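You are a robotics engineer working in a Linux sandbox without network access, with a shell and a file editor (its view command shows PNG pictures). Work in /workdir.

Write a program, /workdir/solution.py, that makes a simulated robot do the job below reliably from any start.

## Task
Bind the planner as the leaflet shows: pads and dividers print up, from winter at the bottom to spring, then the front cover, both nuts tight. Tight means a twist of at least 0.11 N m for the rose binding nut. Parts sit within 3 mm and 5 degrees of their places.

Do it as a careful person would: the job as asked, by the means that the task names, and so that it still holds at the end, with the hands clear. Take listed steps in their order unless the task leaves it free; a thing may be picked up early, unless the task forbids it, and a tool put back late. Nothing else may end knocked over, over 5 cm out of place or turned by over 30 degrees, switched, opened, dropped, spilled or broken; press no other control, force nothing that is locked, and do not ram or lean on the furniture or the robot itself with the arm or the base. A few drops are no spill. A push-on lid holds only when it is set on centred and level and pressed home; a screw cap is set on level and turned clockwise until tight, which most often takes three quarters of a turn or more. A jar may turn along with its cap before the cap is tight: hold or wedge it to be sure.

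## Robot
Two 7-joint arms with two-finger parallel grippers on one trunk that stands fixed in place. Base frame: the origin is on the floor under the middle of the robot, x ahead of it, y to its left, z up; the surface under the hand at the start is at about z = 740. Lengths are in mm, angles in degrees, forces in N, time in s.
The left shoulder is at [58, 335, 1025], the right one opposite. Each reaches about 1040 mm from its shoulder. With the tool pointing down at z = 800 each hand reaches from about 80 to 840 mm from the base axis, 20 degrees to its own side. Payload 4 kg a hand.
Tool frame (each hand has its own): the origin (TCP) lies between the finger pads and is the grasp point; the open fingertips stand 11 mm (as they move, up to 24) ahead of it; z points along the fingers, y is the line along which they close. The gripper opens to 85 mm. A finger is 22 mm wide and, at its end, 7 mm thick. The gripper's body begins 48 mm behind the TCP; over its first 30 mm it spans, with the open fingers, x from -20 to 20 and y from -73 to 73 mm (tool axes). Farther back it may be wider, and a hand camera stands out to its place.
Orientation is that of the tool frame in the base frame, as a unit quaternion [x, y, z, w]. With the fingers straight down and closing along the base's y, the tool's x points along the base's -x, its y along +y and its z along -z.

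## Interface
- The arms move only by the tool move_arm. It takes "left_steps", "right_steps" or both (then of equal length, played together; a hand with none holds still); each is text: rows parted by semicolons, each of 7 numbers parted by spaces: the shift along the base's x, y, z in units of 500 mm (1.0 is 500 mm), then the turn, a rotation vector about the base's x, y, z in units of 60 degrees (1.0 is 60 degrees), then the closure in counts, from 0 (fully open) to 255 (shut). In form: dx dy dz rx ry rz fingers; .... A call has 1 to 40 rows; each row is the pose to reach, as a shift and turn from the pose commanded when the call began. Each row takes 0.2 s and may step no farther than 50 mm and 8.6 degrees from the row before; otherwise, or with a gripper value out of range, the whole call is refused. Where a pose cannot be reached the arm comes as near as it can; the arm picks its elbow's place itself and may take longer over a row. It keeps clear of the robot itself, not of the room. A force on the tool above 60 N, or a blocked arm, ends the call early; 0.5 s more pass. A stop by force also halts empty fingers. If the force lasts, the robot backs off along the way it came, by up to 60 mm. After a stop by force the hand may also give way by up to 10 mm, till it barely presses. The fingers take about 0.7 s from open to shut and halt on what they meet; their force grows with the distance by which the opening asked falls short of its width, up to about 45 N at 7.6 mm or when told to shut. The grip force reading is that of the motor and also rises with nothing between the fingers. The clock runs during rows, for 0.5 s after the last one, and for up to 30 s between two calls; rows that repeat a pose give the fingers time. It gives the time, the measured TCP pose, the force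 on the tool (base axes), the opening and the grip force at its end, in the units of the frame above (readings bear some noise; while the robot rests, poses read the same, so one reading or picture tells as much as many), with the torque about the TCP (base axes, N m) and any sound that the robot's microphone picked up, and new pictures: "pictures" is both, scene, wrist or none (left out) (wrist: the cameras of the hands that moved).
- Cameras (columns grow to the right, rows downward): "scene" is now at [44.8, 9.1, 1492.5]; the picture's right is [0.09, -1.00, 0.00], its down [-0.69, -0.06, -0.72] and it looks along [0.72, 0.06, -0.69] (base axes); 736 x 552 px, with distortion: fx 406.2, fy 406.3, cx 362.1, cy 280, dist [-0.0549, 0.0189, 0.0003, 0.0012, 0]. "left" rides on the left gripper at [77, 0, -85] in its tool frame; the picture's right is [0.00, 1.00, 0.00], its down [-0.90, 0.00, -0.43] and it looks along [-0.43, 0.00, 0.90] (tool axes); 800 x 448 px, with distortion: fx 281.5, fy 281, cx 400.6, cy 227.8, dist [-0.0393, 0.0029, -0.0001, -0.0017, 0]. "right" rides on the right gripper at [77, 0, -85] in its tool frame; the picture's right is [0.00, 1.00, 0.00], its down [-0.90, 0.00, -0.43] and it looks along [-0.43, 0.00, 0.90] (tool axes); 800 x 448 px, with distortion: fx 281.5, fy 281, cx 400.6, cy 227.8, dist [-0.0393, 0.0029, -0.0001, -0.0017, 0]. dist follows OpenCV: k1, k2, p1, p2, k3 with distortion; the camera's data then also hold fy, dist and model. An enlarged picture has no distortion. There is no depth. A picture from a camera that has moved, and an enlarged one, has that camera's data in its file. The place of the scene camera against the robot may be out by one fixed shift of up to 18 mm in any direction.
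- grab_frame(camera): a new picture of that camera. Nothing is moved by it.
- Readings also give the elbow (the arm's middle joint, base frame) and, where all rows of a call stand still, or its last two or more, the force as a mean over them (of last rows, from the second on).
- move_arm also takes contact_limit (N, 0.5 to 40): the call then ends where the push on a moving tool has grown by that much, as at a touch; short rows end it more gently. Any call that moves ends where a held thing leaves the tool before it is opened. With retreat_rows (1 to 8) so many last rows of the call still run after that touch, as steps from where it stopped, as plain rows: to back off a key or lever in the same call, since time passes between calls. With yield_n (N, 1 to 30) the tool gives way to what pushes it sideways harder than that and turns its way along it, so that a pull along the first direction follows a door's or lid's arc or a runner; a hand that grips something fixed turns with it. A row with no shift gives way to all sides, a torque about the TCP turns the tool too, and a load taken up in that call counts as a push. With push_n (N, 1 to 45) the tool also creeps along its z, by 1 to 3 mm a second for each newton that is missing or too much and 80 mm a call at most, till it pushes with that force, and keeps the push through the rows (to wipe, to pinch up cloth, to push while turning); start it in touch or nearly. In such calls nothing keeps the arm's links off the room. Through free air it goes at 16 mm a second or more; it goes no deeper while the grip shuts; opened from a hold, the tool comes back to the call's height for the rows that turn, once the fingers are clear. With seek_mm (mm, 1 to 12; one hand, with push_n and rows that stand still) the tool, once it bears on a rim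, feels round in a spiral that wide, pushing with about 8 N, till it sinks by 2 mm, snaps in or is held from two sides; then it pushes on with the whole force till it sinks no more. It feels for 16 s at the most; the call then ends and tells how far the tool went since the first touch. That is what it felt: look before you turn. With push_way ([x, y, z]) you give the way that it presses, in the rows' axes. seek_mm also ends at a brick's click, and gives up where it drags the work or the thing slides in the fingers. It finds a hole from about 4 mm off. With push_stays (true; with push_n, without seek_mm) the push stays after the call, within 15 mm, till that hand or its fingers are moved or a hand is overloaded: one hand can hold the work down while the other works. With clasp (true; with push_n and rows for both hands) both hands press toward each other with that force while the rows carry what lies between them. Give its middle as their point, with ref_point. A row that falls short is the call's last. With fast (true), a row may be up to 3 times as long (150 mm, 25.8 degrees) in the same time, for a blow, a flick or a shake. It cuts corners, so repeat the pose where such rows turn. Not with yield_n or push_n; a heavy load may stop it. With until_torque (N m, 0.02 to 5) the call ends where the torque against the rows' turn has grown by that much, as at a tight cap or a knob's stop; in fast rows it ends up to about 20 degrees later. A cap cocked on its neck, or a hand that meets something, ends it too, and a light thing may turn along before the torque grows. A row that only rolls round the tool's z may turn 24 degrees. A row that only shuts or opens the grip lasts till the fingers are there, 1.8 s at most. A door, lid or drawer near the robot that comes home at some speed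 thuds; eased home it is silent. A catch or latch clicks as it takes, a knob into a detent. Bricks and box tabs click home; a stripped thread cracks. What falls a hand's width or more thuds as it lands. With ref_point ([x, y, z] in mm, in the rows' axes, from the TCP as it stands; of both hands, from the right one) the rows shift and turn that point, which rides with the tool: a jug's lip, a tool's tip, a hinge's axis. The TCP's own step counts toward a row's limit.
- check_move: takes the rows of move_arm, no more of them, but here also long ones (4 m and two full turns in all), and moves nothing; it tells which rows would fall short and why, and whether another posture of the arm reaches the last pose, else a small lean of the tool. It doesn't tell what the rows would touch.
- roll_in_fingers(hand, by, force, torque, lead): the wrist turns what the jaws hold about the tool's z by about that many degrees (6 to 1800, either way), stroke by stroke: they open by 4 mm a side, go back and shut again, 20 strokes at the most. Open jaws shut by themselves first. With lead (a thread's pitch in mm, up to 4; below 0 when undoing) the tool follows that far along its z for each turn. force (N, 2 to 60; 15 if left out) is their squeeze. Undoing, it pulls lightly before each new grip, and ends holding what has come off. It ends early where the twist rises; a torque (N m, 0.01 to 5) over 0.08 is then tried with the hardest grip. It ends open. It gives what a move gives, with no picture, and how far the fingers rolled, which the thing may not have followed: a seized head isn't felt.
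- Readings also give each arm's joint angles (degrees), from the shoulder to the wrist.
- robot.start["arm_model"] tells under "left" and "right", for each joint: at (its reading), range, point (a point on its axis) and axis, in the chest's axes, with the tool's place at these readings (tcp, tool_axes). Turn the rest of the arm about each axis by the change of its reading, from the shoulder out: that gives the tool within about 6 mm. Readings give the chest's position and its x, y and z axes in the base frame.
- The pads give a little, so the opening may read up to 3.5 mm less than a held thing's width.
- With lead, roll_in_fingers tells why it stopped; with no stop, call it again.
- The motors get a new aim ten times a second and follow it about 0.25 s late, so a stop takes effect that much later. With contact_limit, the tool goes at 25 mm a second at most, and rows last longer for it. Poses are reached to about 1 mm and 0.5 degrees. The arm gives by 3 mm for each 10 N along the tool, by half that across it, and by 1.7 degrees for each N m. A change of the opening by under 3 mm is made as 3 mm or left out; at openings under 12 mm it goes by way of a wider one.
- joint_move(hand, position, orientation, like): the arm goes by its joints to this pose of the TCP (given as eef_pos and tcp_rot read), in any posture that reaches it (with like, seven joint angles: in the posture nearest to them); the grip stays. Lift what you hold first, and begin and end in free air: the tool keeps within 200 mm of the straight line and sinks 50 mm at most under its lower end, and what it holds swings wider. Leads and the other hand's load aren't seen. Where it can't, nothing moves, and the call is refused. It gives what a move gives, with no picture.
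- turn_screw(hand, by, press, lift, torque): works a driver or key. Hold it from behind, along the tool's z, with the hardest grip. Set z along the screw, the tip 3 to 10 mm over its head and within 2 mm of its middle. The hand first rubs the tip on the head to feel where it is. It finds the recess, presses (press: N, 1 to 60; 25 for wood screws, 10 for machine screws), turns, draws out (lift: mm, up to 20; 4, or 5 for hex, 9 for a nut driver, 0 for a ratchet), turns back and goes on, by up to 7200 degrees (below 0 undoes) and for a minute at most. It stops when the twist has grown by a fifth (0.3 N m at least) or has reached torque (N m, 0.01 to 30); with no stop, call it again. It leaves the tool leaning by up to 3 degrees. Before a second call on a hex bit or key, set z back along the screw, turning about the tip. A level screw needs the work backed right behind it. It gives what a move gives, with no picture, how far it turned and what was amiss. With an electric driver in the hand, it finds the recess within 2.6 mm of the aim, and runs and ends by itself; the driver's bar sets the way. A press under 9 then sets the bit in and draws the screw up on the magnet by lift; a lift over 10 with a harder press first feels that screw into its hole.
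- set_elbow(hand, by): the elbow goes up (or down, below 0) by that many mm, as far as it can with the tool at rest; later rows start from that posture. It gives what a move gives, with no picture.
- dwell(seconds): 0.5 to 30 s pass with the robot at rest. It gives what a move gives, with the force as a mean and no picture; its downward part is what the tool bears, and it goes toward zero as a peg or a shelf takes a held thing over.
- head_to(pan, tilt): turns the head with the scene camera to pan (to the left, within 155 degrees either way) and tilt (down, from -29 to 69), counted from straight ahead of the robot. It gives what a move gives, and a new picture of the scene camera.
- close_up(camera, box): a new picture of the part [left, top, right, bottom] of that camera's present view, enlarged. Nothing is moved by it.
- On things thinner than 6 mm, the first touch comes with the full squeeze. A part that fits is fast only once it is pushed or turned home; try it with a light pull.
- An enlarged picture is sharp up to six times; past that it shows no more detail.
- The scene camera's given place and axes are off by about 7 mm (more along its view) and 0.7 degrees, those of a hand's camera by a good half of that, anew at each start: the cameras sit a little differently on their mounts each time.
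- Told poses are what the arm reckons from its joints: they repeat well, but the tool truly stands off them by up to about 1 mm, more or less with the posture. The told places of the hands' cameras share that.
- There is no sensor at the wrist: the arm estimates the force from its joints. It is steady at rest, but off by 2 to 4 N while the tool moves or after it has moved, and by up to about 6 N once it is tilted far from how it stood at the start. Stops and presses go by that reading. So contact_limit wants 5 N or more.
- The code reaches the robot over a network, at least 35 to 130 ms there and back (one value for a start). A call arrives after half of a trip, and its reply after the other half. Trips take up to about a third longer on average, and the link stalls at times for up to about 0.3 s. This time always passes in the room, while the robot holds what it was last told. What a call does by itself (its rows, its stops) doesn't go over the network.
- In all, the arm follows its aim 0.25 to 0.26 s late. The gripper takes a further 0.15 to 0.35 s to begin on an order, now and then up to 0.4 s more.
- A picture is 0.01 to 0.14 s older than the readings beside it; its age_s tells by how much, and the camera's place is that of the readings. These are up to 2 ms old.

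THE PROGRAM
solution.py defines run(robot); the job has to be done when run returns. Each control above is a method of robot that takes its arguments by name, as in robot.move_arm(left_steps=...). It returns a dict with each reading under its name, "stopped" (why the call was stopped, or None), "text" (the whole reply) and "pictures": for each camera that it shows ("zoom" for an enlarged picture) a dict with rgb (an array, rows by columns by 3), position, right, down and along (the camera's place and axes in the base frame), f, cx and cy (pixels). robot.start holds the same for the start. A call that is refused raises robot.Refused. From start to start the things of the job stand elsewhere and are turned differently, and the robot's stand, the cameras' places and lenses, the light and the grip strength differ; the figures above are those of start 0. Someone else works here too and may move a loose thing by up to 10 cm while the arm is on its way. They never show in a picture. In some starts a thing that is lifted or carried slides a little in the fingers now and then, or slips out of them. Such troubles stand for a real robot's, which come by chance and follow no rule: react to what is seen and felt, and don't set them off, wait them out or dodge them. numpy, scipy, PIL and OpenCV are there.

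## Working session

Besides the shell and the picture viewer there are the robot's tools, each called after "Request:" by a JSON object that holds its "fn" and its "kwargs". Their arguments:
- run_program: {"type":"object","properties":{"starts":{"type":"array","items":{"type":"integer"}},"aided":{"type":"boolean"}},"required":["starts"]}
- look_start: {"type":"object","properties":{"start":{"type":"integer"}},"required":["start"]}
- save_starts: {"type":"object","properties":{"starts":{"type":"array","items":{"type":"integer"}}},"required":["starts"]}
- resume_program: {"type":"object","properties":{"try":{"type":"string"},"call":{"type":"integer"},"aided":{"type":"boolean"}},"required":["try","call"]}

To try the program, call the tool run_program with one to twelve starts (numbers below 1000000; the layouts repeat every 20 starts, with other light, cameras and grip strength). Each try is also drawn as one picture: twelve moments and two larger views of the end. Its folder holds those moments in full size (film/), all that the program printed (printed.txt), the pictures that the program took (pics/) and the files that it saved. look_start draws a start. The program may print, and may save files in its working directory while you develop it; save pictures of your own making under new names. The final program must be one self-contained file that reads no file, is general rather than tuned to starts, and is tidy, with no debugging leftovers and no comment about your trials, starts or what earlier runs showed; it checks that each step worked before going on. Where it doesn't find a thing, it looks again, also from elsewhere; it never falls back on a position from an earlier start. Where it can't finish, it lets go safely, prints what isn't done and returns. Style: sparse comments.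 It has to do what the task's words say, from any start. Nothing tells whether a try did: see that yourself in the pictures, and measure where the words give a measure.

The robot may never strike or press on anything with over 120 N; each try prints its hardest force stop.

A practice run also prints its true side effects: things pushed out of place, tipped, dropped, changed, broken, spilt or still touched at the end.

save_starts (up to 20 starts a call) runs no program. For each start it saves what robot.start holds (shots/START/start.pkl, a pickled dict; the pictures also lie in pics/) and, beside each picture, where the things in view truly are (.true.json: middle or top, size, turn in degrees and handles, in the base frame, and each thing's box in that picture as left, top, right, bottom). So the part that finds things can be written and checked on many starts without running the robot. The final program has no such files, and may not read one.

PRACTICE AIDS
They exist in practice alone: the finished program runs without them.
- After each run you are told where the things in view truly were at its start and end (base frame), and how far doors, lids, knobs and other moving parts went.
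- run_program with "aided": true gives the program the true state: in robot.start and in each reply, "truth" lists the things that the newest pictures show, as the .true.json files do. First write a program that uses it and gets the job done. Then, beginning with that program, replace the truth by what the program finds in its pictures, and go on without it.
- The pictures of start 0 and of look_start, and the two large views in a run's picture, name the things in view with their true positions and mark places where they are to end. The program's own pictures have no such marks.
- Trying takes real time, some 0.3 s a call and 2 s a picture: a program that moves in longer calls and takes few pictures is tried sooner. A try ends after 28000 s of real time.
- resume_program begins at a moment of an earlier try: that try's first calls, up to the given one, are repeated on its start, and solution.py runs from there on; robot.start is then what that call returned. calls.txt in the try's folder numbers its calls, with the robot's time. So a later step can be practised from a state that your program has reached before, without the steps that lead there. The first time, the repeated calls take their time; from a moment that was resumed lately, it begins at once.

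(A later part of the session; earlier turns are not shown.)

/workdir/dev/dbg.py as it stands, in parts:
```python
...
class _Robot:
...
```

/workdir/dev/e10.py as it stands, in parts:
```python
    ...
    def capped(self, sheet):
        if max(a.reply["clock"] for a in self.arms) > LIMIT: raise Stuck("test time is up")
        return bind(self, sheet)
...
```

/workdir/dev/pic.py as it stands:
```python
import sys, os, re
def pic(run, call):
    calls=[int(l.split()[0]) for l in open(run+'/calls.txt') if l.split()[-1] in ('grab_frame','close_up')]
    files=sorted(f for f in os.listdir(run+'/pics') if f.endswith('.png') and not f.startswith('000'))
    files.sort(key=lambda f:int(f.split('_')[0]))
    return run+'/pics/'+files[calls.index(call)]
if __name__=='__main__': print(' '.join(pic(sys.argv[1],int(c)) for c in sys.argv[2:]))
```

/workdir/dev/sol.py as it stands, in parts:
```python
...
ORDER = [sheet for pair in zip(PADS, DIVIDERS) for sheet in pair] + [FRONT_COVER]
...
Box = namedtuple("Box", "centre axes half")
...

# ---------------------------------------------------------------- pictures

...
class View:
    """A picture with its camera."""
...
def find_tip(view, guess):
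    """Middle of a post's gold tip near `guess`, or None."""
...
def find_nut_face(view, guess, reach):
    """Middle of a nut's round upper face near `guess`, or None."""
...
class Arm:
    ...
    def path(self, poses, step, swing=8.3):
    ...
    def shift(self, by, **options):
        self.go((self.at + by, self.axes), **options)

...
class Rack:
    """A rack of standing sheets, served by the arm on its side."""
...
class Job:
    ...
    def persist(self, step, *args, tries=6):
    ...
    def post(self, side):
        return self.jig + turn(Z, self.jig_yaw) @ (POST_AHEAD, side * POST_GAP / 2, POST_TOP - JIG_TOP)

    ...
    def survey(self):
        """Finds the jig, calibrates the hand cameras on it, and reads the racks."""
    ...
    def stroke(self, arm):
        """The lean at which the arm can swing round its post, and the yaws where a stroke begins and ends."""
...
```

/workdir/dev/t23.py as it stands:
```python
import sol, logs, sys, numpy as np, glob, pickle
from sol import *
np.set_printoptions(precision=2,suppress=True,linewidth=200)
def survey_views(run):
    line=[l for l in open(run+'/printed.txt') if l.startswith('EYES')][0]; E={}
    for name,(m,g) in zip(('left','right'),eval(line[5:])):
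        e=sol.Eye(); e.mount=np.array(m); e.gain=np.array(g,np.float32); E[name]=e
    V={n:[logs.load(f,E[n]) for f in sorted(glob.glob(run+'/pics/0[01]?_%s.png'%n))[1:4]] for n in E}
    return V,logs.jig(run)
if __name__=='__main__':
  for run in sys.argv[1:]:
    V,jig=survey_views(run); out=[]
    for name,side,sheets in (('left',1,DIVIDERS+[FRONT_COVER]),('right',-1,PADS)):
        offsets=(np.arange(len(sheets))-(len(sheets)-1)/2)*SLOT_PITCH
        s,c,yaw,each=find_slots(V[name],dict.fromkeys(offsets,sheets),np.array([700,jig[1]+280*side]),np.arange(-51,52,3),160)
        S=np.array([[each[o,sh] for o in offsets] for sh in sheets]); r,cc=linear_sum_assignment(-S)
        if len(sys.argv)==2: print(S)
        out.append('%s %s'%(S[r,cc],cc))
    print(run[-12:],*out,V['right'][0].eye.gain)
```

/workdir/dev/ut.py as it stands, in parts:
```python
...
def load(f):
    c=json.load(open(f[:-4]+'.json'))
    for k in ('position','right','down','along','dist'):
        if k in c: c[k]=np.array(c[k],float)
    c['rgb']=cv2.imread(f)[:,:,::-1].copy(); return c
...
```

```bash
cd /workdir; awk '{printf "%s:%s:%s ", $1,$2,substr($4,1,4)} END {print ""}' runs/042_start69/calls.txt | cut -d' ' -f235-520 | fold -w 220; echo; awk '{printf "%s:%s:%s ", $1,$2,substr($4,1,4)} END {print ""}' runs/042_start61/calls.txt | cut -d' ' -f30-200 | fold -w 220
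```

```text
235:430.1:move 236:431.8:move 237:431.9:clos 238:433.2:move 239:435.6:join 240:436.9:move 241:445.3:join 242:448.0:move 243:448.1:clos 244:448.2:clos 245:450.8:move 246:450.9:grab 247:452.4:move 248:452.5:grab 249:454.7:
move 250:454.7:grab 251:454.8:clos 252:456.3:move 253:457.5:move 254:459.1:move 255:460.3:move 256:461.9:move 257:464.2:move 258:464.3:clos 259:465.7:move 260:466.7:move 261:468.4:move 262:468.5:clos 263:471.3:move 264:4
74.8:move 265:474.9:clos 266:478.7:move 267:482.2:move 268:485.8:move 269:489.8:move 270:493.5:move 271:497.1:move 272:500.6:move 273:504.3:move 274:504.4:clos 275:508.2:move 276:511.8:move 277:515.3:move 278:519.0:move 
279:522.8:move 280:526.3:move 281:530.2:move 282:533.8:move 283:533.8:clos 284:537.6:move 285:541.2:move 286:545.7:move 287:550.0:move 288:553.7:move 289:557.2:move 290:561.0:move 291:564.8:move 292:564.8:clos 293:568.4:
move 294:572.0:move 295:575.7:move 296:579.3:move 297:583.1:move 298:586.7:move 299:590.2:move 300:593.8:move 301:593.8:clos 302:597.6:move 303:601.2:move 304:604.9:move 305:608.5:move 306:612.0:move 307:615.6:move 308:6
19.4:move 309:622.9:move 310:623.0:clos 311:626.6:move 312:630.3:move 313:634.0:move 314:637.6:move 315:641.1:move 316:644.7:move 317:648.3:move 318:652.0:move 319:652.1:clos 320:655.7:move 321:659.5:move 322:663.5:move 
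323:667.0:move 324:670.8:move 325:674.3:move 326:678.1:move 327:681.6:move 328:681.7:clos 329:685.5:move 330:689.1:move 331:692.6:move 332:696.2:move 333:699.9:move 334:703.3:move 335:707.0:move 336:710.6:move 337:710.6:
clos 338:714.4:move 339:718.0:move 340:721.7:move 341:725.2:move 342:728.8:move 343:732.4:move 344:735.9:move 345:739.5:move 346:739.5:clos 347:740.7:move 348:742.6:move 349:746.0:join 350:749.2:move 351:749.2:clos 352:7
49.4:clos 353:752.2:move 354:752.3:grab 355:753.9:move 356:753.9:grab 357:756.1:move 358:756.1:grab 359:756.2:clos 360:757.7:move 361:758.9:move 362:760.4:move 363:761.6:move 364:763.3:move 365:765.9:move 366:766.0:clos 
367:767.4:move 368:768.3:move 369:770.1:move 370:770.1:clos 371:772.9:move 372:776.9:move 373:777.0:clos 374:780.6:move 375:784.1:move 376:787.9:move 377:791.2:move 378:795.0:move 379:798.9:move 380:802.7:move 381:806.4:
move 382:806.6:clos 383:810.4:move 384:813.9:move 385:817.5:move 386:821.0:move 387:824.8:move 388:828.4:move 389:832.1:move 390:835.7:move 391:835.7:clos 392:840.0:move 393:843.7:move 394:847.4:move 395:850.8:move 396:8
54.4:move 397:858.3:move 398:862.2:move 399:865.7:move 400:865.8:clos 401:869.7:move 402:873.6:move 403:877.2:move 404:880.8:move 405:884.6:move 406:888.2:move 407:891.7:move 408:895.3:move 409:895.3:clos 410:899.1:move 
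411:902.5:move 412:906.2:move 413:909.8:move 414:913.5:move 415:917.1:move 416:920.9:move 417:924.6:move 418:924.7:clos 419:928.7:move 420:932.2:move 421:936.0:move 422:939.7:move 423:943.3:move 424:946.8:move 425:950.4:
move 426:953.9:move 427:954.0:clos 428:957.8:move 429:961.2:move 430:965.0:move 431:966.6:move 432:968.1:move 433:968.9:move 434:971.9:join 435:975.1:move 436:975.1:clos 437:976.7:move 438:980.5:move 439:984.9:move 440:9
85.0:clos 441:989.2:move 442:990.7:move 443:993.8:join 444:996.9:move 445:997.0:clos 446:998.4:move 447:1001.6:move 448:1003.1:move 449:1006.4:join 450:1009.5:move 451:1009.6:clos 452:1011.2:move 453:1014.7:move 454:1016
.4:move 455:1017.9:move 456:1018.6:move 457:1021.7:join 458:1024.8:move 459:1025.0:clos 460:1026.4:move 461:1030.4:move 462:1031.9:move 463:1035.0:join 464:1038.2:move 465:1038.2:clos 466:1039.8:move 467:1043.4:move 468:
1044.4:move 469:1045.3:set_ 470:1046.4:move 471:1049.7:join 472:1052.9:move 473:1052.9:clos 474:1054.5:move 475:1058.4:move 476:1060.2:move 477:1061.7:move 478:1062.4:move 479:1065.5:join 480:1068.7:move 481:1068.8:clos 
482:1070.4:move 483:1074.1:move 484:1075.7:move 485:1077.2:move 486:1078.0:move 487:1081.1:join 488:1084.2:move 489:1084.3:clos 490:1085.7:move 491:1089.1:move 492:1090.0:move 493:1091.4:set_ 494:1092.7:move 495:1095.9:j
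oin 496:1099.0:move 497:1099.1:clos 498:1100.7:move 499:1104.9:move 500:1106.0:move 501:1107.6:set_ 502:1108.8:move 503:1112.2:join 504:1115.3:move 505:1115.4:clos 506:1117.0:move 507:1120.7:move 508:1122.5:move 509:1124
.0:move 510:1124.8:move 511:1127.9:join 512:1131.1:move 513:1131.1:clos 514:1132.7:move 515:1136.8:move 516:1138.3:move 517:1141.4:join 

30:47.4:clos 31:48.5:move 32:51.2:join 33:63.5:move 34:63.6:grab 35:65.0:move 36:67.6:move 37:67.6:grab 38:69.1:move 39:70.2:move 40:71.3:move 41:73.8:join 42:75.9:move 43:76.0:clos 44:79.2:join 45:81.5:move 46:81.6:grab
 47:83.5:move 48:83.6:grab 49:85.5:move 50:85.6:grab 51:88.7:join 52:91.2:move 53:91.2:grab 54:93.2:move 55:93.2:grab 56:95.2:move 57:95.2:grab 58:98.3:join 59:109.1:chec 60:110.8:move 61:110.8:grab 62:110.9:clos 63:113.
6:join 64:115.4:move 65:115.5:grab 66:115.5:clos 67:118.3:join 68:120.0:move 69:120.1:grab 70:120.2:clos 71:122.9:join 72:125.0:move 73:125.0:grab 74:125.1:clos 75:127.5:join 76:129.3:move 77:130.4:move 78:131.6:move 79:
132.7:move 80:134.0:set_ 81:135.3:move 82:136.7:move 83:137.8:move 84:139.0:move 85:140.1:move 86:141.2:move 87:142.2:move 88:143.1:move 89:145.7:move 90:149.0:move 91:150.2:move 92:151.4:move 93:152.9:move 94:155.2:join
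 95:157.3:move 96:157.3:clos 97:160.6:join 98:163.0:move 99:163.0:grab 100:164.9:move 101:165.0:grab 102:166.9:move 103:167.0:grab 104:170.1:join 105:172.6:move 106:172.7:grab 107:174.6:move 108:174.7:grab 109:176.6:move
 110:176.7:grab 111:179.7:join 112:191.0:chec 113:192.8:move 114:192.8:grab 115:192.9:clos 116:195.6:join 117:197.4:move 118:197.5:grab 119:197.5:clos 120:200.2:join 121:202.0:move 122:202.1:grab 123:202.1:clos 124:204.9
:join 125:206.9:move 126:206.9:grab 127:207.0:clos 128:209.4:join 129:210.7:move 130:211.8:move 131:213.0:move 132:214.1:move 133:215.2:move 134:216.4:move 135:217.2:set_ 136:218.5:move 137:219.8:move 138:220.9:move 139:
222.1:move 140:223.2:move 141:224.3:move 142:225.3:move 143:226.2:move 144:227.0:move 145:228.4:move 146:230.0:move 147:236.0:join 148:238.1:move 149:238.2:clos 150:241.4:join 151:243.8:move 152:243.8:grab 153:245.8:move
 154:245.8:grab 155:247.8:move 156:247.8:grab 157:250.9:join 158:253.5:move 159:253.5:grab 160:255.5:move 161:255.5:grab 162:257.5:move 163:257.5:grab 164:260.6:join 165:268.5:move 166:268.6:grab 167:271.1:move 168:271.2
:grab 169:272.9:move 170:273.0:grab 171:275.8:join 172:278.8:move 173:278.8:grab 174:281.4:move 175:281.4:grab 176:283.2:move 177:283.2:grab 178:286.1:join 179:307.2:chec 180:309.0:move 181:309.0:grab 182:309.1:clos 183:
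311.8:join 184:313.6:move 185:313.6:grab 186:313.7:clos 187:316.4:join 188:318.2:move 189:318.2:grab 190:318.3:clos 191:321.0:join 192:323.0:move 193:323.1:grab 194:323.1:clos 195:325.4:join 196:327.2:move 197:328.3:move
 198:329.4:move 199:330.6:move 200:331.7:move
```

```bash
cd /workdir; python3 dev/mont.py 4 0.45 $(python3 dev/pic.py runs/042_start69 346 366 370 373 391 409 418 427 436 440 445 451); cat dev/mont.py
```

```text
import sys,cv2,numpy as np
def mont(ims,cols=2,out='/workdir/v/a.png',scale=1.0):
    ims=[cv2.imread(i) if isinstance(i,str) else i for i in ims]
    if scale!=1: ims=[cv2.resize(i,None,fx=scale,fy=scale,interpolation=cv2.INTER_AREA) for i in ims]
    H=max(i.shape[0] for i in ims);W=max(i.shape[1] for i in ims)
    rows=(len(ims)+cols-1)//cols
    M=np.zeros((rows*H,cols*W,3),np.uint8)
    for k,i in enumerate(ims): M[k//cols*H:k//cols*H+i.shape[0],k%cols*W:k%cols*W+i.shape[1]]=i
    cv2.imwrite(out,M)
if __name__=='__main__': mont(sys.argv[3:],int(sys.argv[1]),scale=float(sys.argv[2]))
```

View /workdir/v/a.png

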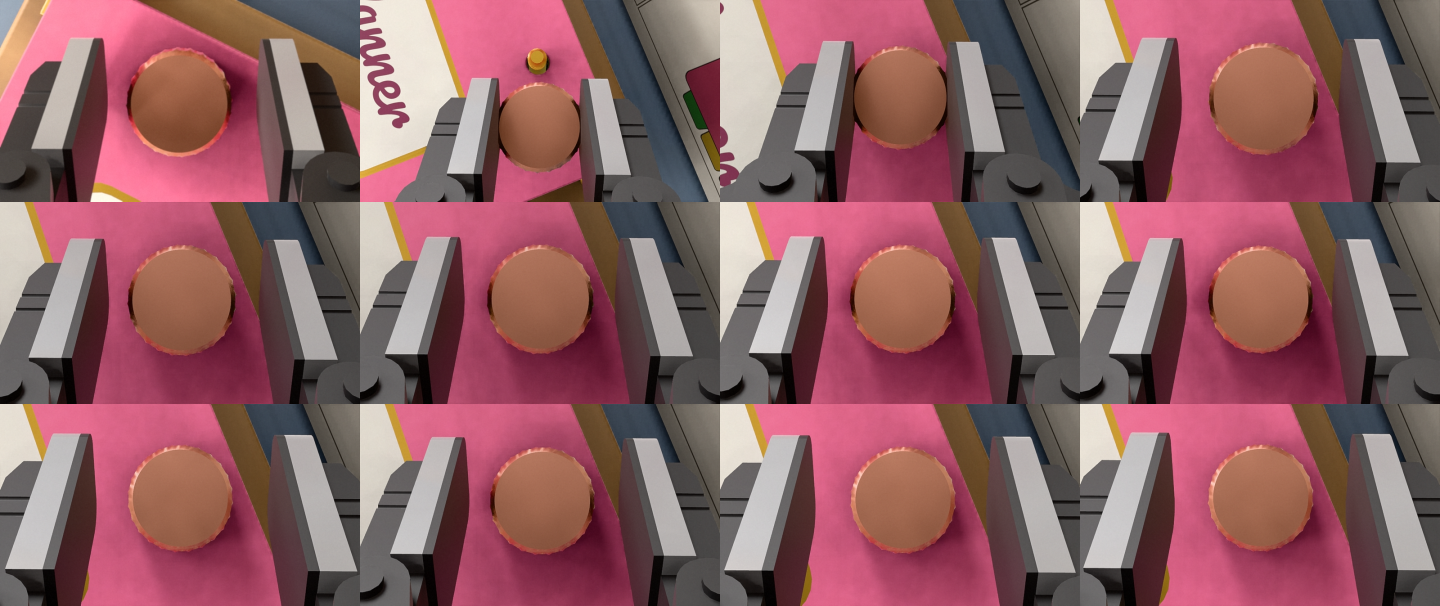

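```bash
cd /workdir; cat dev/sol.py dev/dbg.py > solution.py
```

```text
(no output)
```

Request:
{"fn": "run_program", "kwargs": {"starts": [61,69], "aided": true}}

```text
start 61: the program ran to its end; ended at 1232 s after 524 calls; force stops 0; side effects: none; picture: runs/043_start61/film.png
truly, at the start (base frame, mm): blue page pad middle [712.0, -246.0, 800.0], turned 35.0 degrees; blue tab divider middle [656.0, 305.0, 807.0], turned 163.0 degrees; orange page pad middle [666.0, -181.0, 800.0], turned 35.0 degrees; orange tab divider middle [621.0, 190.0, 807.0], turned 163.0 degrees; yellow page pad middle [735.0, -279.0, 800.0], turned 35.0 degrees; yellow tab divider middle [667.0, 343.0, 807.0], turned 163.0 degrees; green page pad middle [689.0, -214.0, 800.0], turned 35.0 degrees; green tab divider middle [633.0, 228.0, 807.0], turned 163.0 degrees; planner front cover middle [644.0, 267.0, 804.0], turned 163.0 degrees; rose binding nut middle [615.0, 42.0, 746.0], turned -91.0 degrees; rose binding nut middle [642.0, -12.0, 746.0], turned -120.0 degrees; pad rack middle [701.0, -230.0, 771.0], turned -55.0 degrees; tab rack middle [644.0, 267.0, 771.0], turned -107.0 degrees
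truly, at the end (base frame, mm): blue page pad middle [764.0, 20.0, 780.0], turned -90.0 degrees; blue tab divider middle [757.0, 20.0, 784.0], turned -90.0 degrees; orange page pad middle [764.0, 20.0, 787.0], turned -90.0 degrees; orange tab divider middle [758.0, 20.0, 791.0], turned -90.0 degrees; yellow page pad middle [764.0, 20.0, 794.0], turned -90.0 degrees; yellow tab divider middle [758.0, 20.0, 798.0], turned -90.0 degrees; green page pad middle [764.0, 20.0, 801.0], turned -90.0 degrees; green tab divider middle [757.0, 20.0, 805.0], turned -90.0 degrees; planner front cover middle [764.0, 20.0, 807.0], turned -90.0 degrees; rose binding nut middle [806.0, 60.0, 815.0], turned -84.0 degrees; rose binding nut middle [806.0, -20.0, 815.0], turned -127.0 degrees; tab rack middle [644.0, 267.0, 771.0], turned -107.0 degrees; pad rack middle [701.0, -230.0, 771.0], turned -55.0 degrees; planner back cover middle [765.0, 20.0, 796.0], turned -90.0 degrees; teal earbud case middle [605.0, 610.0, 752.0], turned -20.0 degrees; orange battery case middle [700.0, 620.0, 750.0], turned -10.0 degrees

start 69: the program ran to its end; ended at 1109 s after 481 calls; force stops 0; side effects: none; picture: runs/043_start69/film.png
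truly, at the start (base frame, mm): blue page pad middle [691.0, -202.0, 800.0], turned 1.0 degrees; blue tab divider middle [714.0, 414.0, 807.0], turned 153.0 degrees; orange page pad middle [690.0, -122.0, 800.0], turned 1.0 degrees; orange tab divider middle [659.0, 308.0, 807.0], turned 153.0 degrees; yellow page pad middle [692.0, -242.0, 800.0], turned 1.0 degrees; yellow tab divider middle [732.0, 450.0, 807.0], turned 153.0 degrees; green page pad middle [690.0, -162.0, 800.0], turned 1.0 degrees; green tab divider middle [677.0, 343.0, 807.0], turned 153.0 degrees; planner front cover middle [696.0, 379.0, 804.0], turned 153.0 degrees; rose binding nut middle [622.0, 117.0, 746.0], turned -119.0 degrees; rose binding nut middle [617.0, 13.0, 746.0], turned 133.0 degrees; planner back cover middle [765.0, 70.0, 796.0], turned -90.0 degrees; pad rack middle [691.0, -182.0, 771.0], turned -89.0 degrees; tab rack middle [696.0, 379.0, 771.0], turned -117.0 degrees
truly, at the end (base frame, mm): blue page pad middle [765.0, 69.0, 780.0], turned -91.0 degrees; blue tab divider middle [757.0, 70.0, 784.0], turned -91.0 degrees; orange page pad middle [764.0, 69.0, 787.0], turned -91.0 degrees; orange tab divider middle [758.0, 70.0, 791.0], turned -91.0 degrees; yellow page pad middle [764.0, 69.0, 794.0], turned -90.0 degrees; yellow tab divider middle [758.0, 70.0, 798.0], turned -91.0 degrees; green page pad middle [764.0, 69.0, 801.0], turned -91.0 degrees; green tab divider middle [757.0, 70.0, 805.0], turned -91.0 degrees; planner front cover middle [764.0, 70.0, 807.0], turned -90.0 degrees; rose binding nut middle [806.0, 109.0, 815.0], turned -117.0 degrees; rose binding nut middle [806.0, 29.0, 815.0], turned 127.0 degrees; pad rack middle [691.0, -183.0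, 771.0], turned -89.0 degrees; tab rack middle [696.0, 379.0, 771.0], turned -117.0 degrees; planner back cover middle [765.0, 70.0, 796.0], turned -90.0 degrees; planner leaflet middle [956.0, 83.0, 873.0], turned -91.0 degrees
```

```bash
cd /workdir; grep -n "tighten_nut\|mount_nut\|= find_tip\|calibrate\|EYES" runs/043_start69/printed.txt | cut -c1-200; awk '/## tighten_nut \(right/{f=1} f' runs/043_start69/printed.txt | grep -v "pic\|find_nut_face" | sed 's/q\[[^]]*\]//' | cut -c1-150 | sed -n '1,4p;48,95p'; cat dev/t27.py
```

```text
35:   = calibrate ([765.35  68.79 778.  ], -0.00, 0.16)
36:EYES [([1.004, -0.161, -4.828, -0.556, 0.178, -0.191], [0.9309999942779541, 0.9980000257492065, 1.0709999799728394]), ([1.429, 0.354, 5.095, -0.198, 0.01, -0.56], [0.9369999766349792, 1.00499999523
37:   = find_tip [806.44  29.19 817.  ]
38:   = find_tip [806.55 108.69 817.  ]
39:   = find_tip [806.14  28.99 817.  ]
40:   = find_tip [805.85 108.79 817.  ]
362:## mount_nut (left)
386:   = find_tip [806.35 109.49 817.  ]
392:   = mount_nut [806.35 109.49 817.  ]
393:## tighten_nut (left, [806.35 109.49 817.  ])
495:## mount_nut (right)
519:   = find_tip [805.84  28.09 817.  ]
525:   = mount_nut [805.84  28.09 817.  ]
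526:## tighten_nut (right, [805.84  28.09 817.  ])
623:## tighten_nut (left, [806.35 109.49 817.  ])
## tighten_nut (right, [805.84  28.09 817.  ])
368 t=751.3 move r p[797.   31.9 841.7] e-53  F[-0.3  1.7  3.4] T[-0.09  0.22 -0.13] w22.4 g46 
369 t=754.9 move r p[803.5  20.9 841.4] e-319  F[-0.7  1.4 -1.9] T[-0.13 -0.06 -0.1 ] w34.3 g0 
   = nut_level 813.79
414 t=902.6 move r p[802.7  21.5 836.3] e-315  F[-0.6  0.  -1. ] T[-0.03 -0.08 -0.09] w34.3 g0 
   = nut_level 809.18
416 t=906.5 move r p[797.4  31.9 836.8] e-46  F[-1.3  6.  -0.7] T[-0.39  0.   -0.43] w22.4 g44 
417 t=909.9 move r p[802.7  20.6 836.6] e-319  F[-0.5  1.  -0.1] T[-0.14 -0.07 -0.16] w34.3 g0 
418 t=913.8 move r p[798.   31.8 837.3] e-49  F[-0.2  5.8  2.1] T[-0.33  0.11 -0.37] w22.7 g45 
419 t=917.4 move r p[803.1  20.6 835.8] e-315  F[-0.2  1.2 -1.8] T[-0.03 -0.04 -0.1 ] w34.3 g0 
420 t=921.2 move r p[798.1  31.7 837.6] e-47  F[-0.3  4.5  2.8] T[-0.19  0.16 -0.36] w22.7 g45 
421 t=924.8 move r p[802.5  21.3 836.2] e-317  F[ 0.4  0.4 -1.3] T[-0.07  0.04  0.02] w33.5 g0 
422 t=928.6 move r p[797.9  31.7 837.4] e-48  F[-1.4  4.4  0.6] T[ 0.02 -0.07 -0.12] w22.7 g45 
423 t=932.2 move r p[802.9  20.6 836.2] e-317  F[ 0.2  0.6 -1.4] T[-0.13 -0.13 -0.05] w33.5 g0 
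   = nut_level 808.40
425 t=936.1 move r p[797.7  31.6 837.4] e-49  F[0.  4.5 1.2] T[-0.15  0.2  -0.04] w22.4 g45 
426 t=939.8 move r p[803.   21.3 837.1] e-317  F[-0.9  1.3 -0.9] T[-0.2  -0.13 -0.13] w34.3 g0 
427 t=943.6 move r p[796.9  31.7 837.7] e-48  F[-2.2  4.4  0.1] T[-0.26  0.06 -0.08] w22.7 g45 
428 t=947.4 move r p[803.1  20.5 835.8] e-315  F[-0.1  1.1 -2.4] T[-0.12 -0.21 -0.05] w33.5 g0 
429 t=951.0 move r p[795.6  32.2 839.2] e-46  F[-4.9  1.8  2.8] T[-0.24  0.19 -0.01] w22.7 g45 
430 t=955.0 move r p[803.4  21.  836.2] e-314  F[ 0.3  0.1 -1.5] T[-0.02 -0.01  0.01] w34.0 g0 
431 t=958.5 move r p[795.3  32.3 839.4] e-44  F[-6.6  0.9  2.8] T[-0.11  0.06 -0.01] w22.4 g44 
432 t=962.9 move r p[802.5  21.2 836.7] e-316  F[ 0.   0.  -1.8] T[-0.05 -0.11  0.  ] w34.0 g0 
   = nut_level 808.09
434 t=966.8 move r p[795.5  32.5 839. ] e-45  F[-5.5  2.8  3.7] T[-0.31  0.2  -0.07] w22.7 g45 
435 t=970.8 move r p[802.7  21.4 836.2] e-316  F[-0.1  0.8 -1.7] T[-0.01 -0.12  0.  ] w34.0 g0 
436 t=974.5 move r p[796.7  31.8 838.9] e-47  F[-6.2  3.   2.7] T[-0.27  0.09 -0.08] w22.7 g44 
437 t=978.5 move r p[802.8  19.1 836.3] e-316  F[-0.3  0.5 -1.8] T[-0.11 -0.05 -0.09] w34.3 g0 
438 t=982.4 move r p[801.5  30.5 838.3] e-48  F[4.9 4.9 0.7] T[-0.4   0.01 -0.06] w22.7 g45 
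439 t=986.4 move r p[803.4  21.3 836. ] e-315  F[-0.5  0.6 -1.2] T[-0.01 -0.19 -0.16] w34.3 g0 
440 t=990.2 move r p[795.7  32.1 839.3] e-46  F[-7.8  2.9  3.9] T[-0.48 -0.08 -0.38] w22.7 g45 
441 t=994.1 move r p[802.9  21.6 836.8] e-312  F[ 0.2  1.5 -2.1] T[-0.2  -0.03 -0.02] w34.0 g0 
   = nut_level 808.11
443 t=995.4 move r p[801.7  21.9 881.3] e-308  F[-0.1  1.3 -1.5] T[-0.12 -0.1  -0.09] w34.0 g0 
444 t=997.3 move r p[757.3   0.1 960. ] e-345  F[-0.1  0.6 -1.3] T[-0.06 -0.1  -0.09] w34.0 g0 
445 t=1001.0 join r p[ 590.1 -279.6 1009.3] e-339  F[-0.3  2.  -0.9] T[-0.42  0.04 -0.1 ] w34.0 g0 
## tighten_nut (left, [806.35 109.49 817.  ])
446 t=1003.9 move l p[801.9 107.2 857.9] e156  F[-1.  -1.8  0.6] T[ 0.14  0.   -0.11] w34.3 g0 
   = nut_level 808.59
448 t=1005.5 move l p[801.1 107.3 836.8] e153  F[-1.2 -1.5  2.2] T[ 0.02 -0.02  0.1 ] w34.3 g0 
449 t=1009.1 move l p[803.  114.4 836.8] e382  F[-2.7 -1.5 -0.7] T[ 0.05 -0.11  0.08] w22.7 g44 
450 t=1013.4 move l p[800.9 106.5 838.2] e153  F[-0.9 -0.7  0.5] T[-0.08  0.01 -0.18] w33.5 g0 
   = nut_level 808.73
452 t=1017.8 move l p[802.6 115.3 837. ] e384  F[-4.2  0.3  2.2] T[ 0.05 -0.17  0.09] w22.7 g45 
453 t=1021.3 move l p[801.1 107.2 836.1] e158  F[-1.1 -1.4  0.7] T[ 0.09  0.01 -0.02] w33.5 g0 
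454 t=1024.9 move l p[803.1 114.3 837.7] e384  F[-2.7 -1.9  0.5] T[ 0.2  -0.19  0.27] w22.7 g45 
455 t=1028.7 move l p[801.3 106.7 837.6] e154  F[-0.3 -1.4  0.5] T[ 0.06 -0.06 -0.05] w33.5 g0 
456 t=1032.4 move l p[802.8 114.9 837. ] e385  F[-3.2 -1.1  0.3] T[ 0.11 -0.21  0.31] w22.7 g44 
457 t=1036.2 move l p[801.1 107.  837.3] e157  F[-1.4 -0.9  1.6] T[-0.14 -0.08 -0.25] w33.5 g0 
458 t=1039.9 move l p[803.1 114.3 836.2] e385  F[-3.3 -1.7 -0.3] T[ 0.07 -0.31  0.24] w22.7 g45 
459 t=1044.2 move l p[800.7 108.2 837.3] e154  F[-0.6 -2.3  0.9] T[ 0.19 -0.05 -0.08] w34.0 g0 
   = nut_level 808.90
# offline jobs with clutter
import sol, logs, numpy as np, pickle, glob, time
from sol import *
from t23 import survey_views
np.set_printoptions(precision=0,suppress=True,linewidth=200)
class R: start=pickle.load(open('../shots/12/start.pkl','rb')); Refused=KeyError
def make(run):
    L=open(run+'/printed.txt').read().splitlines()
    job=Job(R); cal=logs.nums([l for l in L if '= calibrate' in l][0]); job.jig=cal[:3]; job.edge=logs.nums([l for l in L if '= find_table_edge' in l][0])[0]
    job.bound=ORDER[:3]; job.lifted=dict.fromkeys(ORDER[:4],1)
    for s,sheets in zip([logs.nums(l)[1:5] for l in L if '= find_slots' in l][:2],(DIVIDERS+[FRONT_COVER],PADS)):
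        off=(np.arange(len(sheets))-(len(sheets)-1)/2)*40
        job.racks.append(Rack(job.arms[int(s[1]<job.jig[1])],dict(zip(sheets,off)),s[:3],s[3]))
    V,_=survey_views(run)
    for rack in job.racks:
        beyond=np.array([job.edge+205,rack.centre[1]+300*rack.arm.side,TABLE+10])
        job.clutter+=find_clutter(V[rack.arm.name][1:],plane(beyond,X,Y,190,130,3))
    for a in job.arms:
        a.reply={a.name+'_eef_pos':a.home,a.name+'_tcp_rot':Rotation.from_matrix(leaning(0)).as_quat()}; a.can_follow=lambda p:True
    return job
if __name__=='__main__':
    for run in sorted(glob.glob('../runs/023_*')+glob.glob('../runs/031_*')+glob.glob('../runs/036_*')+glob.glob('../runs/037_*')):
        job=make(run)
        print(run[-11:],[(str((b.centre-b.half-job.jig)[:2]),str((b.centre+b.half-job.jig)[:2])) for b in job.clutter],[(str((r.centre-job.jig)[:2]),r.yaw) for r in job.racks])
```

```bash
cd /workdir/dev; cat t23.py | head -30; ls ../runs/042_start69/pics | head -12; cat ../runs/042_start69/pics/001_left.json; cat logs.py
```

```text
import sol, logs, sys, numpy as np, glob, pickle
from sol import *
np.set_printoptions(precision=2,suppress=True,linewidth=200)
def survey_views(run):
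    line=[l for l in open(run+'/printed.txt') if l.startswith('EYES')][0]; E={}
    for name,(m,g) in zip(('left','right'),eval(line[5:])):
        e=sol.Eye(); e.mount=np.array(m); e.gain=np.array(g,np.float32); E[name]=e
    V={n:[logs.load(f,E[n]) for f in sorted(glob.glob(run+'/pics/0[01]?_%s.png'%n))[1:4]] for n in E}
    return V,logs.jig(run)
if __name__=='__main__':
  for run in sys.argv[1:]:
    V,jig=survey_views(run); out=[]
    for name,side,sheets in (('left',1,DIVIDERS+[FRONT_COVER]),('right',-1,PADS)):
        offsets=(np.arange(len(sheets))-(len(sheets)-1)/2)*SLOT_PITCH
        s,c,yaw,each=find_slots(V[name],dict.fromkeys(offsets,sheets),np.array([700,jig[1]+280*side]),np.arange(-51,52,3),160)
        S=np.array([[each[o,sh] for o in offsets] for sh in sheets]); r,cc=linear_sum_assignment(-S)
        if len(sys.argv)==2: print(S)
        out.append('%s %s'%(S[r,cc],cc))
    print(run[-12:],*out,V['right'][0].eye.gain)
000_left.json
000_left.png
000_right.json
000_right.png
000_scene.json
000_scene.png
006_left.json
006_left.png
008_right.json
008_right.png
011_left.json
011_left.png
import json, glob, re, numpy as np
from PIL import Image
import sol
def load(path, eye):
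    d=json.load(open(path.replace('.png','.json'))); d['rgb']=np.array(Image.open(path).convert('RGB'))
    v=sol.View(d, eye); v.path=path; return v
def eyes(run):
    line=[l for l in open(run+'/printed.txt') if l.startswith('EYES')][-1]
    out={}
    for name,(m,g) in zip(('left','right'),eval(line[5:])):
        e=sol.Eye(); e.mount=np.array(m); e.gain=np.array(g,np.float32); out[name]=e
    return out
def nums(s): return np.array([float(x) for x in re.findall(r'-?\d+\.?\d*(?:e-?\d+)?',s)])
def events(run):
    """yields (picture path, camera, following result lines, section)"""
    files=sorted((f for f in glob.glob(run+'/pics/*.png') if not f.split('/')[-1].startswith('000')), key=lambda f:int(f.split('/')[-1].split('_')[0]))
    out=[]; sec=''; k=0
    for l in open(run+'/printed.txt'):
        if l.startswith('## bind') or l.startswith('## mount') or l.startswith('## drop'): sec=l.strip()
        m=re.match(r'\s*\d+ pic (\w+) (\w+)',l)
        if m and m.group(1) in('close_up','grab_frame'):
            out.append([files[k],m.group(2),[],sec]); k+=1
        elif l.startswith('   =') and out: out[-1][2].append(l.strip())
    return out
def jig(run):
    return nums([l for l in open(run+'/printed.txt') if '= calibrate' in l][-1])[:3]cat: ../runs/042_start69/pics/001_left.json: No such file or directory
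```

```bash
cd /workdir/dev; cat > replay.py <<'EOF'
# offline replay of an unlogged run's survey: an ideal robot that hands out the run's pictures
import sol, json, glob, pickle, sys, numpy as np
from sol import *
from PIL import Image
def rd(path):
    d=json.load(open(path.replace('.png','.json'))); d['rgb']=np.array(Image.open(path).convert('RGB')); return d
class Mock:
    Refused=KeyError
    def __init__(s,run):
        s.files=sorted((f for f in glob.glob(run+'/pics/*.png') if not f.split('/')[-1].startswith('000')), key=lambda f:int(f.split('/')[-1].split('_')[0]))
        s.calls=[int(l.split()[0]) for l in open(run+'/calls.txt') if l.split()[-1] in ('grab_frame','close_up')]
        s.start=pickle.load(open('../shots/12/start.pkl','rb')); s.state=dict(s.start); s.k=0; s.state['stopped']=None
    def seek(s,call): s.k=s.calls.index(call)
    def joint_move(s,hand,position,orientation,like):
        s.state[hand+'_eef_pos']=position; s.state[hand+'_tcp_rot']=orientation; s.state[hand+'_elbow']=[0,0,0]; return dict(s.state)
    def move_arm(s,**k):
        for h in ('left','right'):
            if h+'_steps' in k:
                r=np.array(k[h+'_steps'].split(';')[-1].split(),float)
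                s.state[h+'_eef_pos']=np.array(s.state[h+'_eef_pos'])+500*r[:3]
                s.state[h+'_tcp_rot']=(Rotation.from_rotvec(r[3:6]*60,degrees=True)*Rotation.from_quat(s.state[h+'_tcp_rot'])).as_quat()
        return dict(s.state)
    def check_move(s,**k): return {'text':''}
    def grab_frame(s,camera):
        f=s.files[s.k]; s.k+=1; assert camera in f,f; return {'pictures':{camera:rd(f)}}
    def close_up(s,camera,box):
        f=s.files[s.k]; s.k+=1; assert 'zoom' in f,f; return {'pictures':{'zoom':rd(f)}}
def surveyed(run):
    job=Job(Mock(run)); job.survey(); return job
def text(job):
    return f'''

def restore(robot):
    robot.start["pictures"] = {{n: robot.grab_frame(camera=n)["pictures"][n] for n in ("left", "right")}}
    robot = _Robot(robot)
    job = Job(robot)
    for arm, (m, g, t) in zip(job.arms, {[(a.eye.mount.tolist(),a.eye.gain.tolist(),job.tips[a].tolist()) for a in job.arms]}):
        arm.eye.mount, arm.eye.gain, job.tips[arm] = np.array(m), np.array(g, np.float32), np.array(t)
        arm.opening = arm.width
    job.jig, job.jig_yaw, job.edge = np.array({job.jig.tolist()}), {float(job.jig_yaw)}, {float(job.edge)}
    job.clutter = [Box(*map(np.array, b)) for b in {[[p.tolist() for p in b] for b in job.clutter]}]
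    for k, slots, c, yaw in {[(job.arms.index(r.arm),{ORDER.index(s):float(o) for s,o in r.slots.items()},r.centre.tolist(),float(r.yaw)) for r in job.racks]}:
        job.racks.append(Rack(job.arms[k], {{ORDER[k]: o for k, o in slots.items()}}, np.array(c), yaw))
    print("EYES", [(a.eye.mount.round(3).tolist(), a.eye.gain.round(3).tolist()) for a in job.arms])
    return robot, job
'''
if __name__=='__main__': print(text(surveyed(sys.argv[1])))
EOF
python3 replay.py ../runs/042_start69 > r69.py & python3 replay.py ../runs/042_start61 > r61.py; wait; cat r69.py | cut -c1-400; cat > t30.py <<'EOF'
from replay import *
np.set_printoptions(precision=2,suppress=True,linewidth=200)
job=surveyed('../runs/042_start69'); R=job.robot; arm=job.arms[1]
R.seek(366); v=View(R.close_up(0,0)['pictures']['zoom'],arm.eye); tip=find_tip(v,job.post(-1)); print(tip,job.post(-1),job.stroke(arm))
for c in (373,382,391,400,409,418,427,436,440,445,451,459):
    R.seek(c); v=View(R.close_up(0,0)['pictures']['zoom'],arm.eye); print(c,find_nut_face(v,np.r_[tip[:2],822],5),v.told_at)
EOF
python3 t30.py
```

```text
def restore(robot):
    robot.start["pictures"] = {n: robot.grab_frame(camera=n)["pictures"][n] for n in ("left", "right")}
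    robot = _Robot(robot)
    job = Job(robot)
    for arm, (m, g, t) in zip(job.arms, [([1.3207993411479177, -0.402744008941171, -4.835616015901262, -0.6301922930879644, 0.12222361854513974, -0.25184830472346587], [0.9308727979660034, 0.9983686804771423, 1.070758581161499], [[806.2909416422385, 29.197601042741965, 815.5390926565979], [806.3596618647008, 109.19757152730543, 815.5390926565979]]), ([1.0252602585624433, 0.7319190045657308, 5.1499
        arm.eye.mount, arm.eye.gain, job.tips[arm] = np.array(m), np.array(g, np.float32), np.array(t)
        arm.opening = arm.width
    job.jig, job.jig_yaw, job.edge = np.array([765.205683833018, 68.98535702234395, 778.0]), 0.09432991383754838, 525.205683833018
    job.clutter = [Box(*map(np.array, b)) for b in [[[625.205683833018, 746.9493235976556, 740.0], [[1.0, 0.0, 0.0], [0.0, 1.0, 0.0], [0.0, 0.0, 1.0]], [59.0, 48.5, 40.0]], [[608.705683833018, 661.4493235976556, 740.0], [[1.0, 0.0, 0.0], [0.0, 1.0, 0.0], [0.0, 0.0, 1.0]], [36.5, 35.0, 40.0]], [[704.705683833018, 668.9493235976556, 740.0], [[1.0, 0.0, 0.0], [0.0, 1.0, 0.0], [0.0, 0.0, 1.0]], [42.5,
    for k, slots, c, yaw in [(0, {1: 40.0, 3: -80.0, 5: 80.0, 7: -40.0, 8: 0.0}, [693.0756415099818, 379.4493235976557, 861.0], -27.0), (1, {0: -20.0, 2: 60.0, 4: -60.0, 6: 20.0}, [690.0, -183.01464297765605, 853.0], 0.0)]:
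        job.racks.append(Rack(job.arms[k], {ORDER[k]: o for k, o in slots.items()}, np.array(c), yaw))
    print("EYES", [(a.eye.mount.round(3).tolist(), a.eye.gain.round(3).tolist()) for a in job.arms])
    return robot, job

[805.57  27.95 817.  ] [806.77  29.05 817.  ] (39, np.float64(67.92908528008755), np.float64(-16.07091471991245))
373 [807.19  27.89 826.01] [804.4  26.6 956.2]
382 [805.92  28.34 824.97] [804.4  27.  952.8]
391 [806.29  28.38 823.91] [804.8  26.1 952.4]
400 [806.34  27.97 822.87] [804.8  26.  951.1]
409 [806.    28.59 822.53] [804.2  26.6 950.8]
418 [806.49  28.28 820.98] [804.6  27.  949.6]
427 [806.7   28.55 819.84] [804.   27.  948.8]
436 [806.72  29.11 819.89] [804.   25.3 970.3]
440 [806.77  28.47 819.73] [804.5  27.7 949.9]
445 [806.6   28.36 819.79] [804.1  25.7 969.8]
451 [806.58  29.26 819.7 ] [803.1  26.6 969.9]
459 [806.42  28.1  819.89] [803.5  26.1 969.1]
```

```bash
cd /workdir/dev; cat > h69.py <<'EOF'

def run(robot):
    robot, job = restore(robot)
    job.bound, job.lifted = list(ORDER), dict.fromkeys(ORDER, 1)
    arm = job.arms[1]
    job.capped[job.arms[0]] = job.post(1)
    job.capped[arm] = np.array([805.57, 27.95, 817.])
    arm.shift(30 * Z, step=15)
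    try:
        for k in range(3):
            job.persist(job.fit_nut, arm, tries=4)
        print("## ALL DONE")
    except Stuck as e:
        print("Stopped:", e)
    finally: print(" " * 2500)
EOF
cat sol.py dbg.py r69.py h69.py > ../solution.py
```

```text
(no output)
```

Request:
{"fn": "resume_program", "kwargs": {"try": "042_start69", "call": 427, "aided": true}}

```text
start 69: the program ran to its end; ended at 1071 s after 48 calls; force stops 0; side effects: none; picture: runs/044_start69/film.png
truly, at the start (base frame, mm): blue page pad middle [691.0, -202.0, 800.0], turned 1.0 degrees; blue tab divider middle [714.0, 414.0, 807.0], turned 153.0 degrees; orange page pad middle [690.0, -122.0, 800.0], turned 1.0 degrees; orange tab divider middle [659.0, 308.0, 807.0], turned 153.0 degrees; yellow page pad middle [692.0, -242.0, 800.0], turned 1.0 degrees; yellow tab divider middle [732.0, 450.0, 807.0], turned 153.0 degrees; green page pad middle [690.0, -162.0, 800.0], turned 1.0 degrees; green tab divider middle [677.0, 343.0, 807.0], turned 153.0 degrees; planner front cover middle [696.0, 379.0, 804.0], turned 153.0 degrees; rose binding nut middle [622.0, 117.0, 746.0], turned -119.0 degrees; rose binding nut middle [617.0, 13.0, 746.0], turned 133.0 degrees; planner back cover middle [765.0, 70.0, 796.0], turned -90.0 degrees; pad rack middle [691.0, -182.0, 771.0], turned -89.0 degrees; tab rack middle [696.0, 379.0, 771.0], turned -117.0 degrees
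truly, at the end (base frame, mm): blue page pad middle [765.0, 69.0, 780.0], turned -90.0 degrees; blue tab divider middle [758.0, 69.0, 784.0], turned -90.0 degrees; orange page pad middle [765.0, 69.0, 787.0], turned -90.0 degrees; orange tab divider middle [759.0, 69.0, 791.0], turned -90.0 degrees; yellow page pad middle [765.0, 69.0, 794.0], turned -90.0 degrees; yellow tab divider middle [759.0, 69.0, 798.0], turned -90.0 degrees; green page pad middle [766.0, 69.0, 801.0], turned -90.0 degrees; green tab divider middle [759.0, 69.0, 805.0], turned -90.0 degrees; planner front cover middle [766.0, 69.0, 807.0], turned -90.0 degrees; rose binding nut middle [807.0, 109.0, 815.0], turned -105.0 degrees; rose binding nut middle [807.0, 29.0, 815.0], turned 122.0 degrees; pad rack middle [691.0, -183.0, 771.0], turned -89.0 degrees; tab rack middle [696.0, 379.0, 771.0], turned -117.0 degrees; planner back cover middle [766.0, 69.0, 796.0], turned -90.0 degrees; planner leaflet middle [956.0, 83.0, 873.0], turned -91.0 degrees
```

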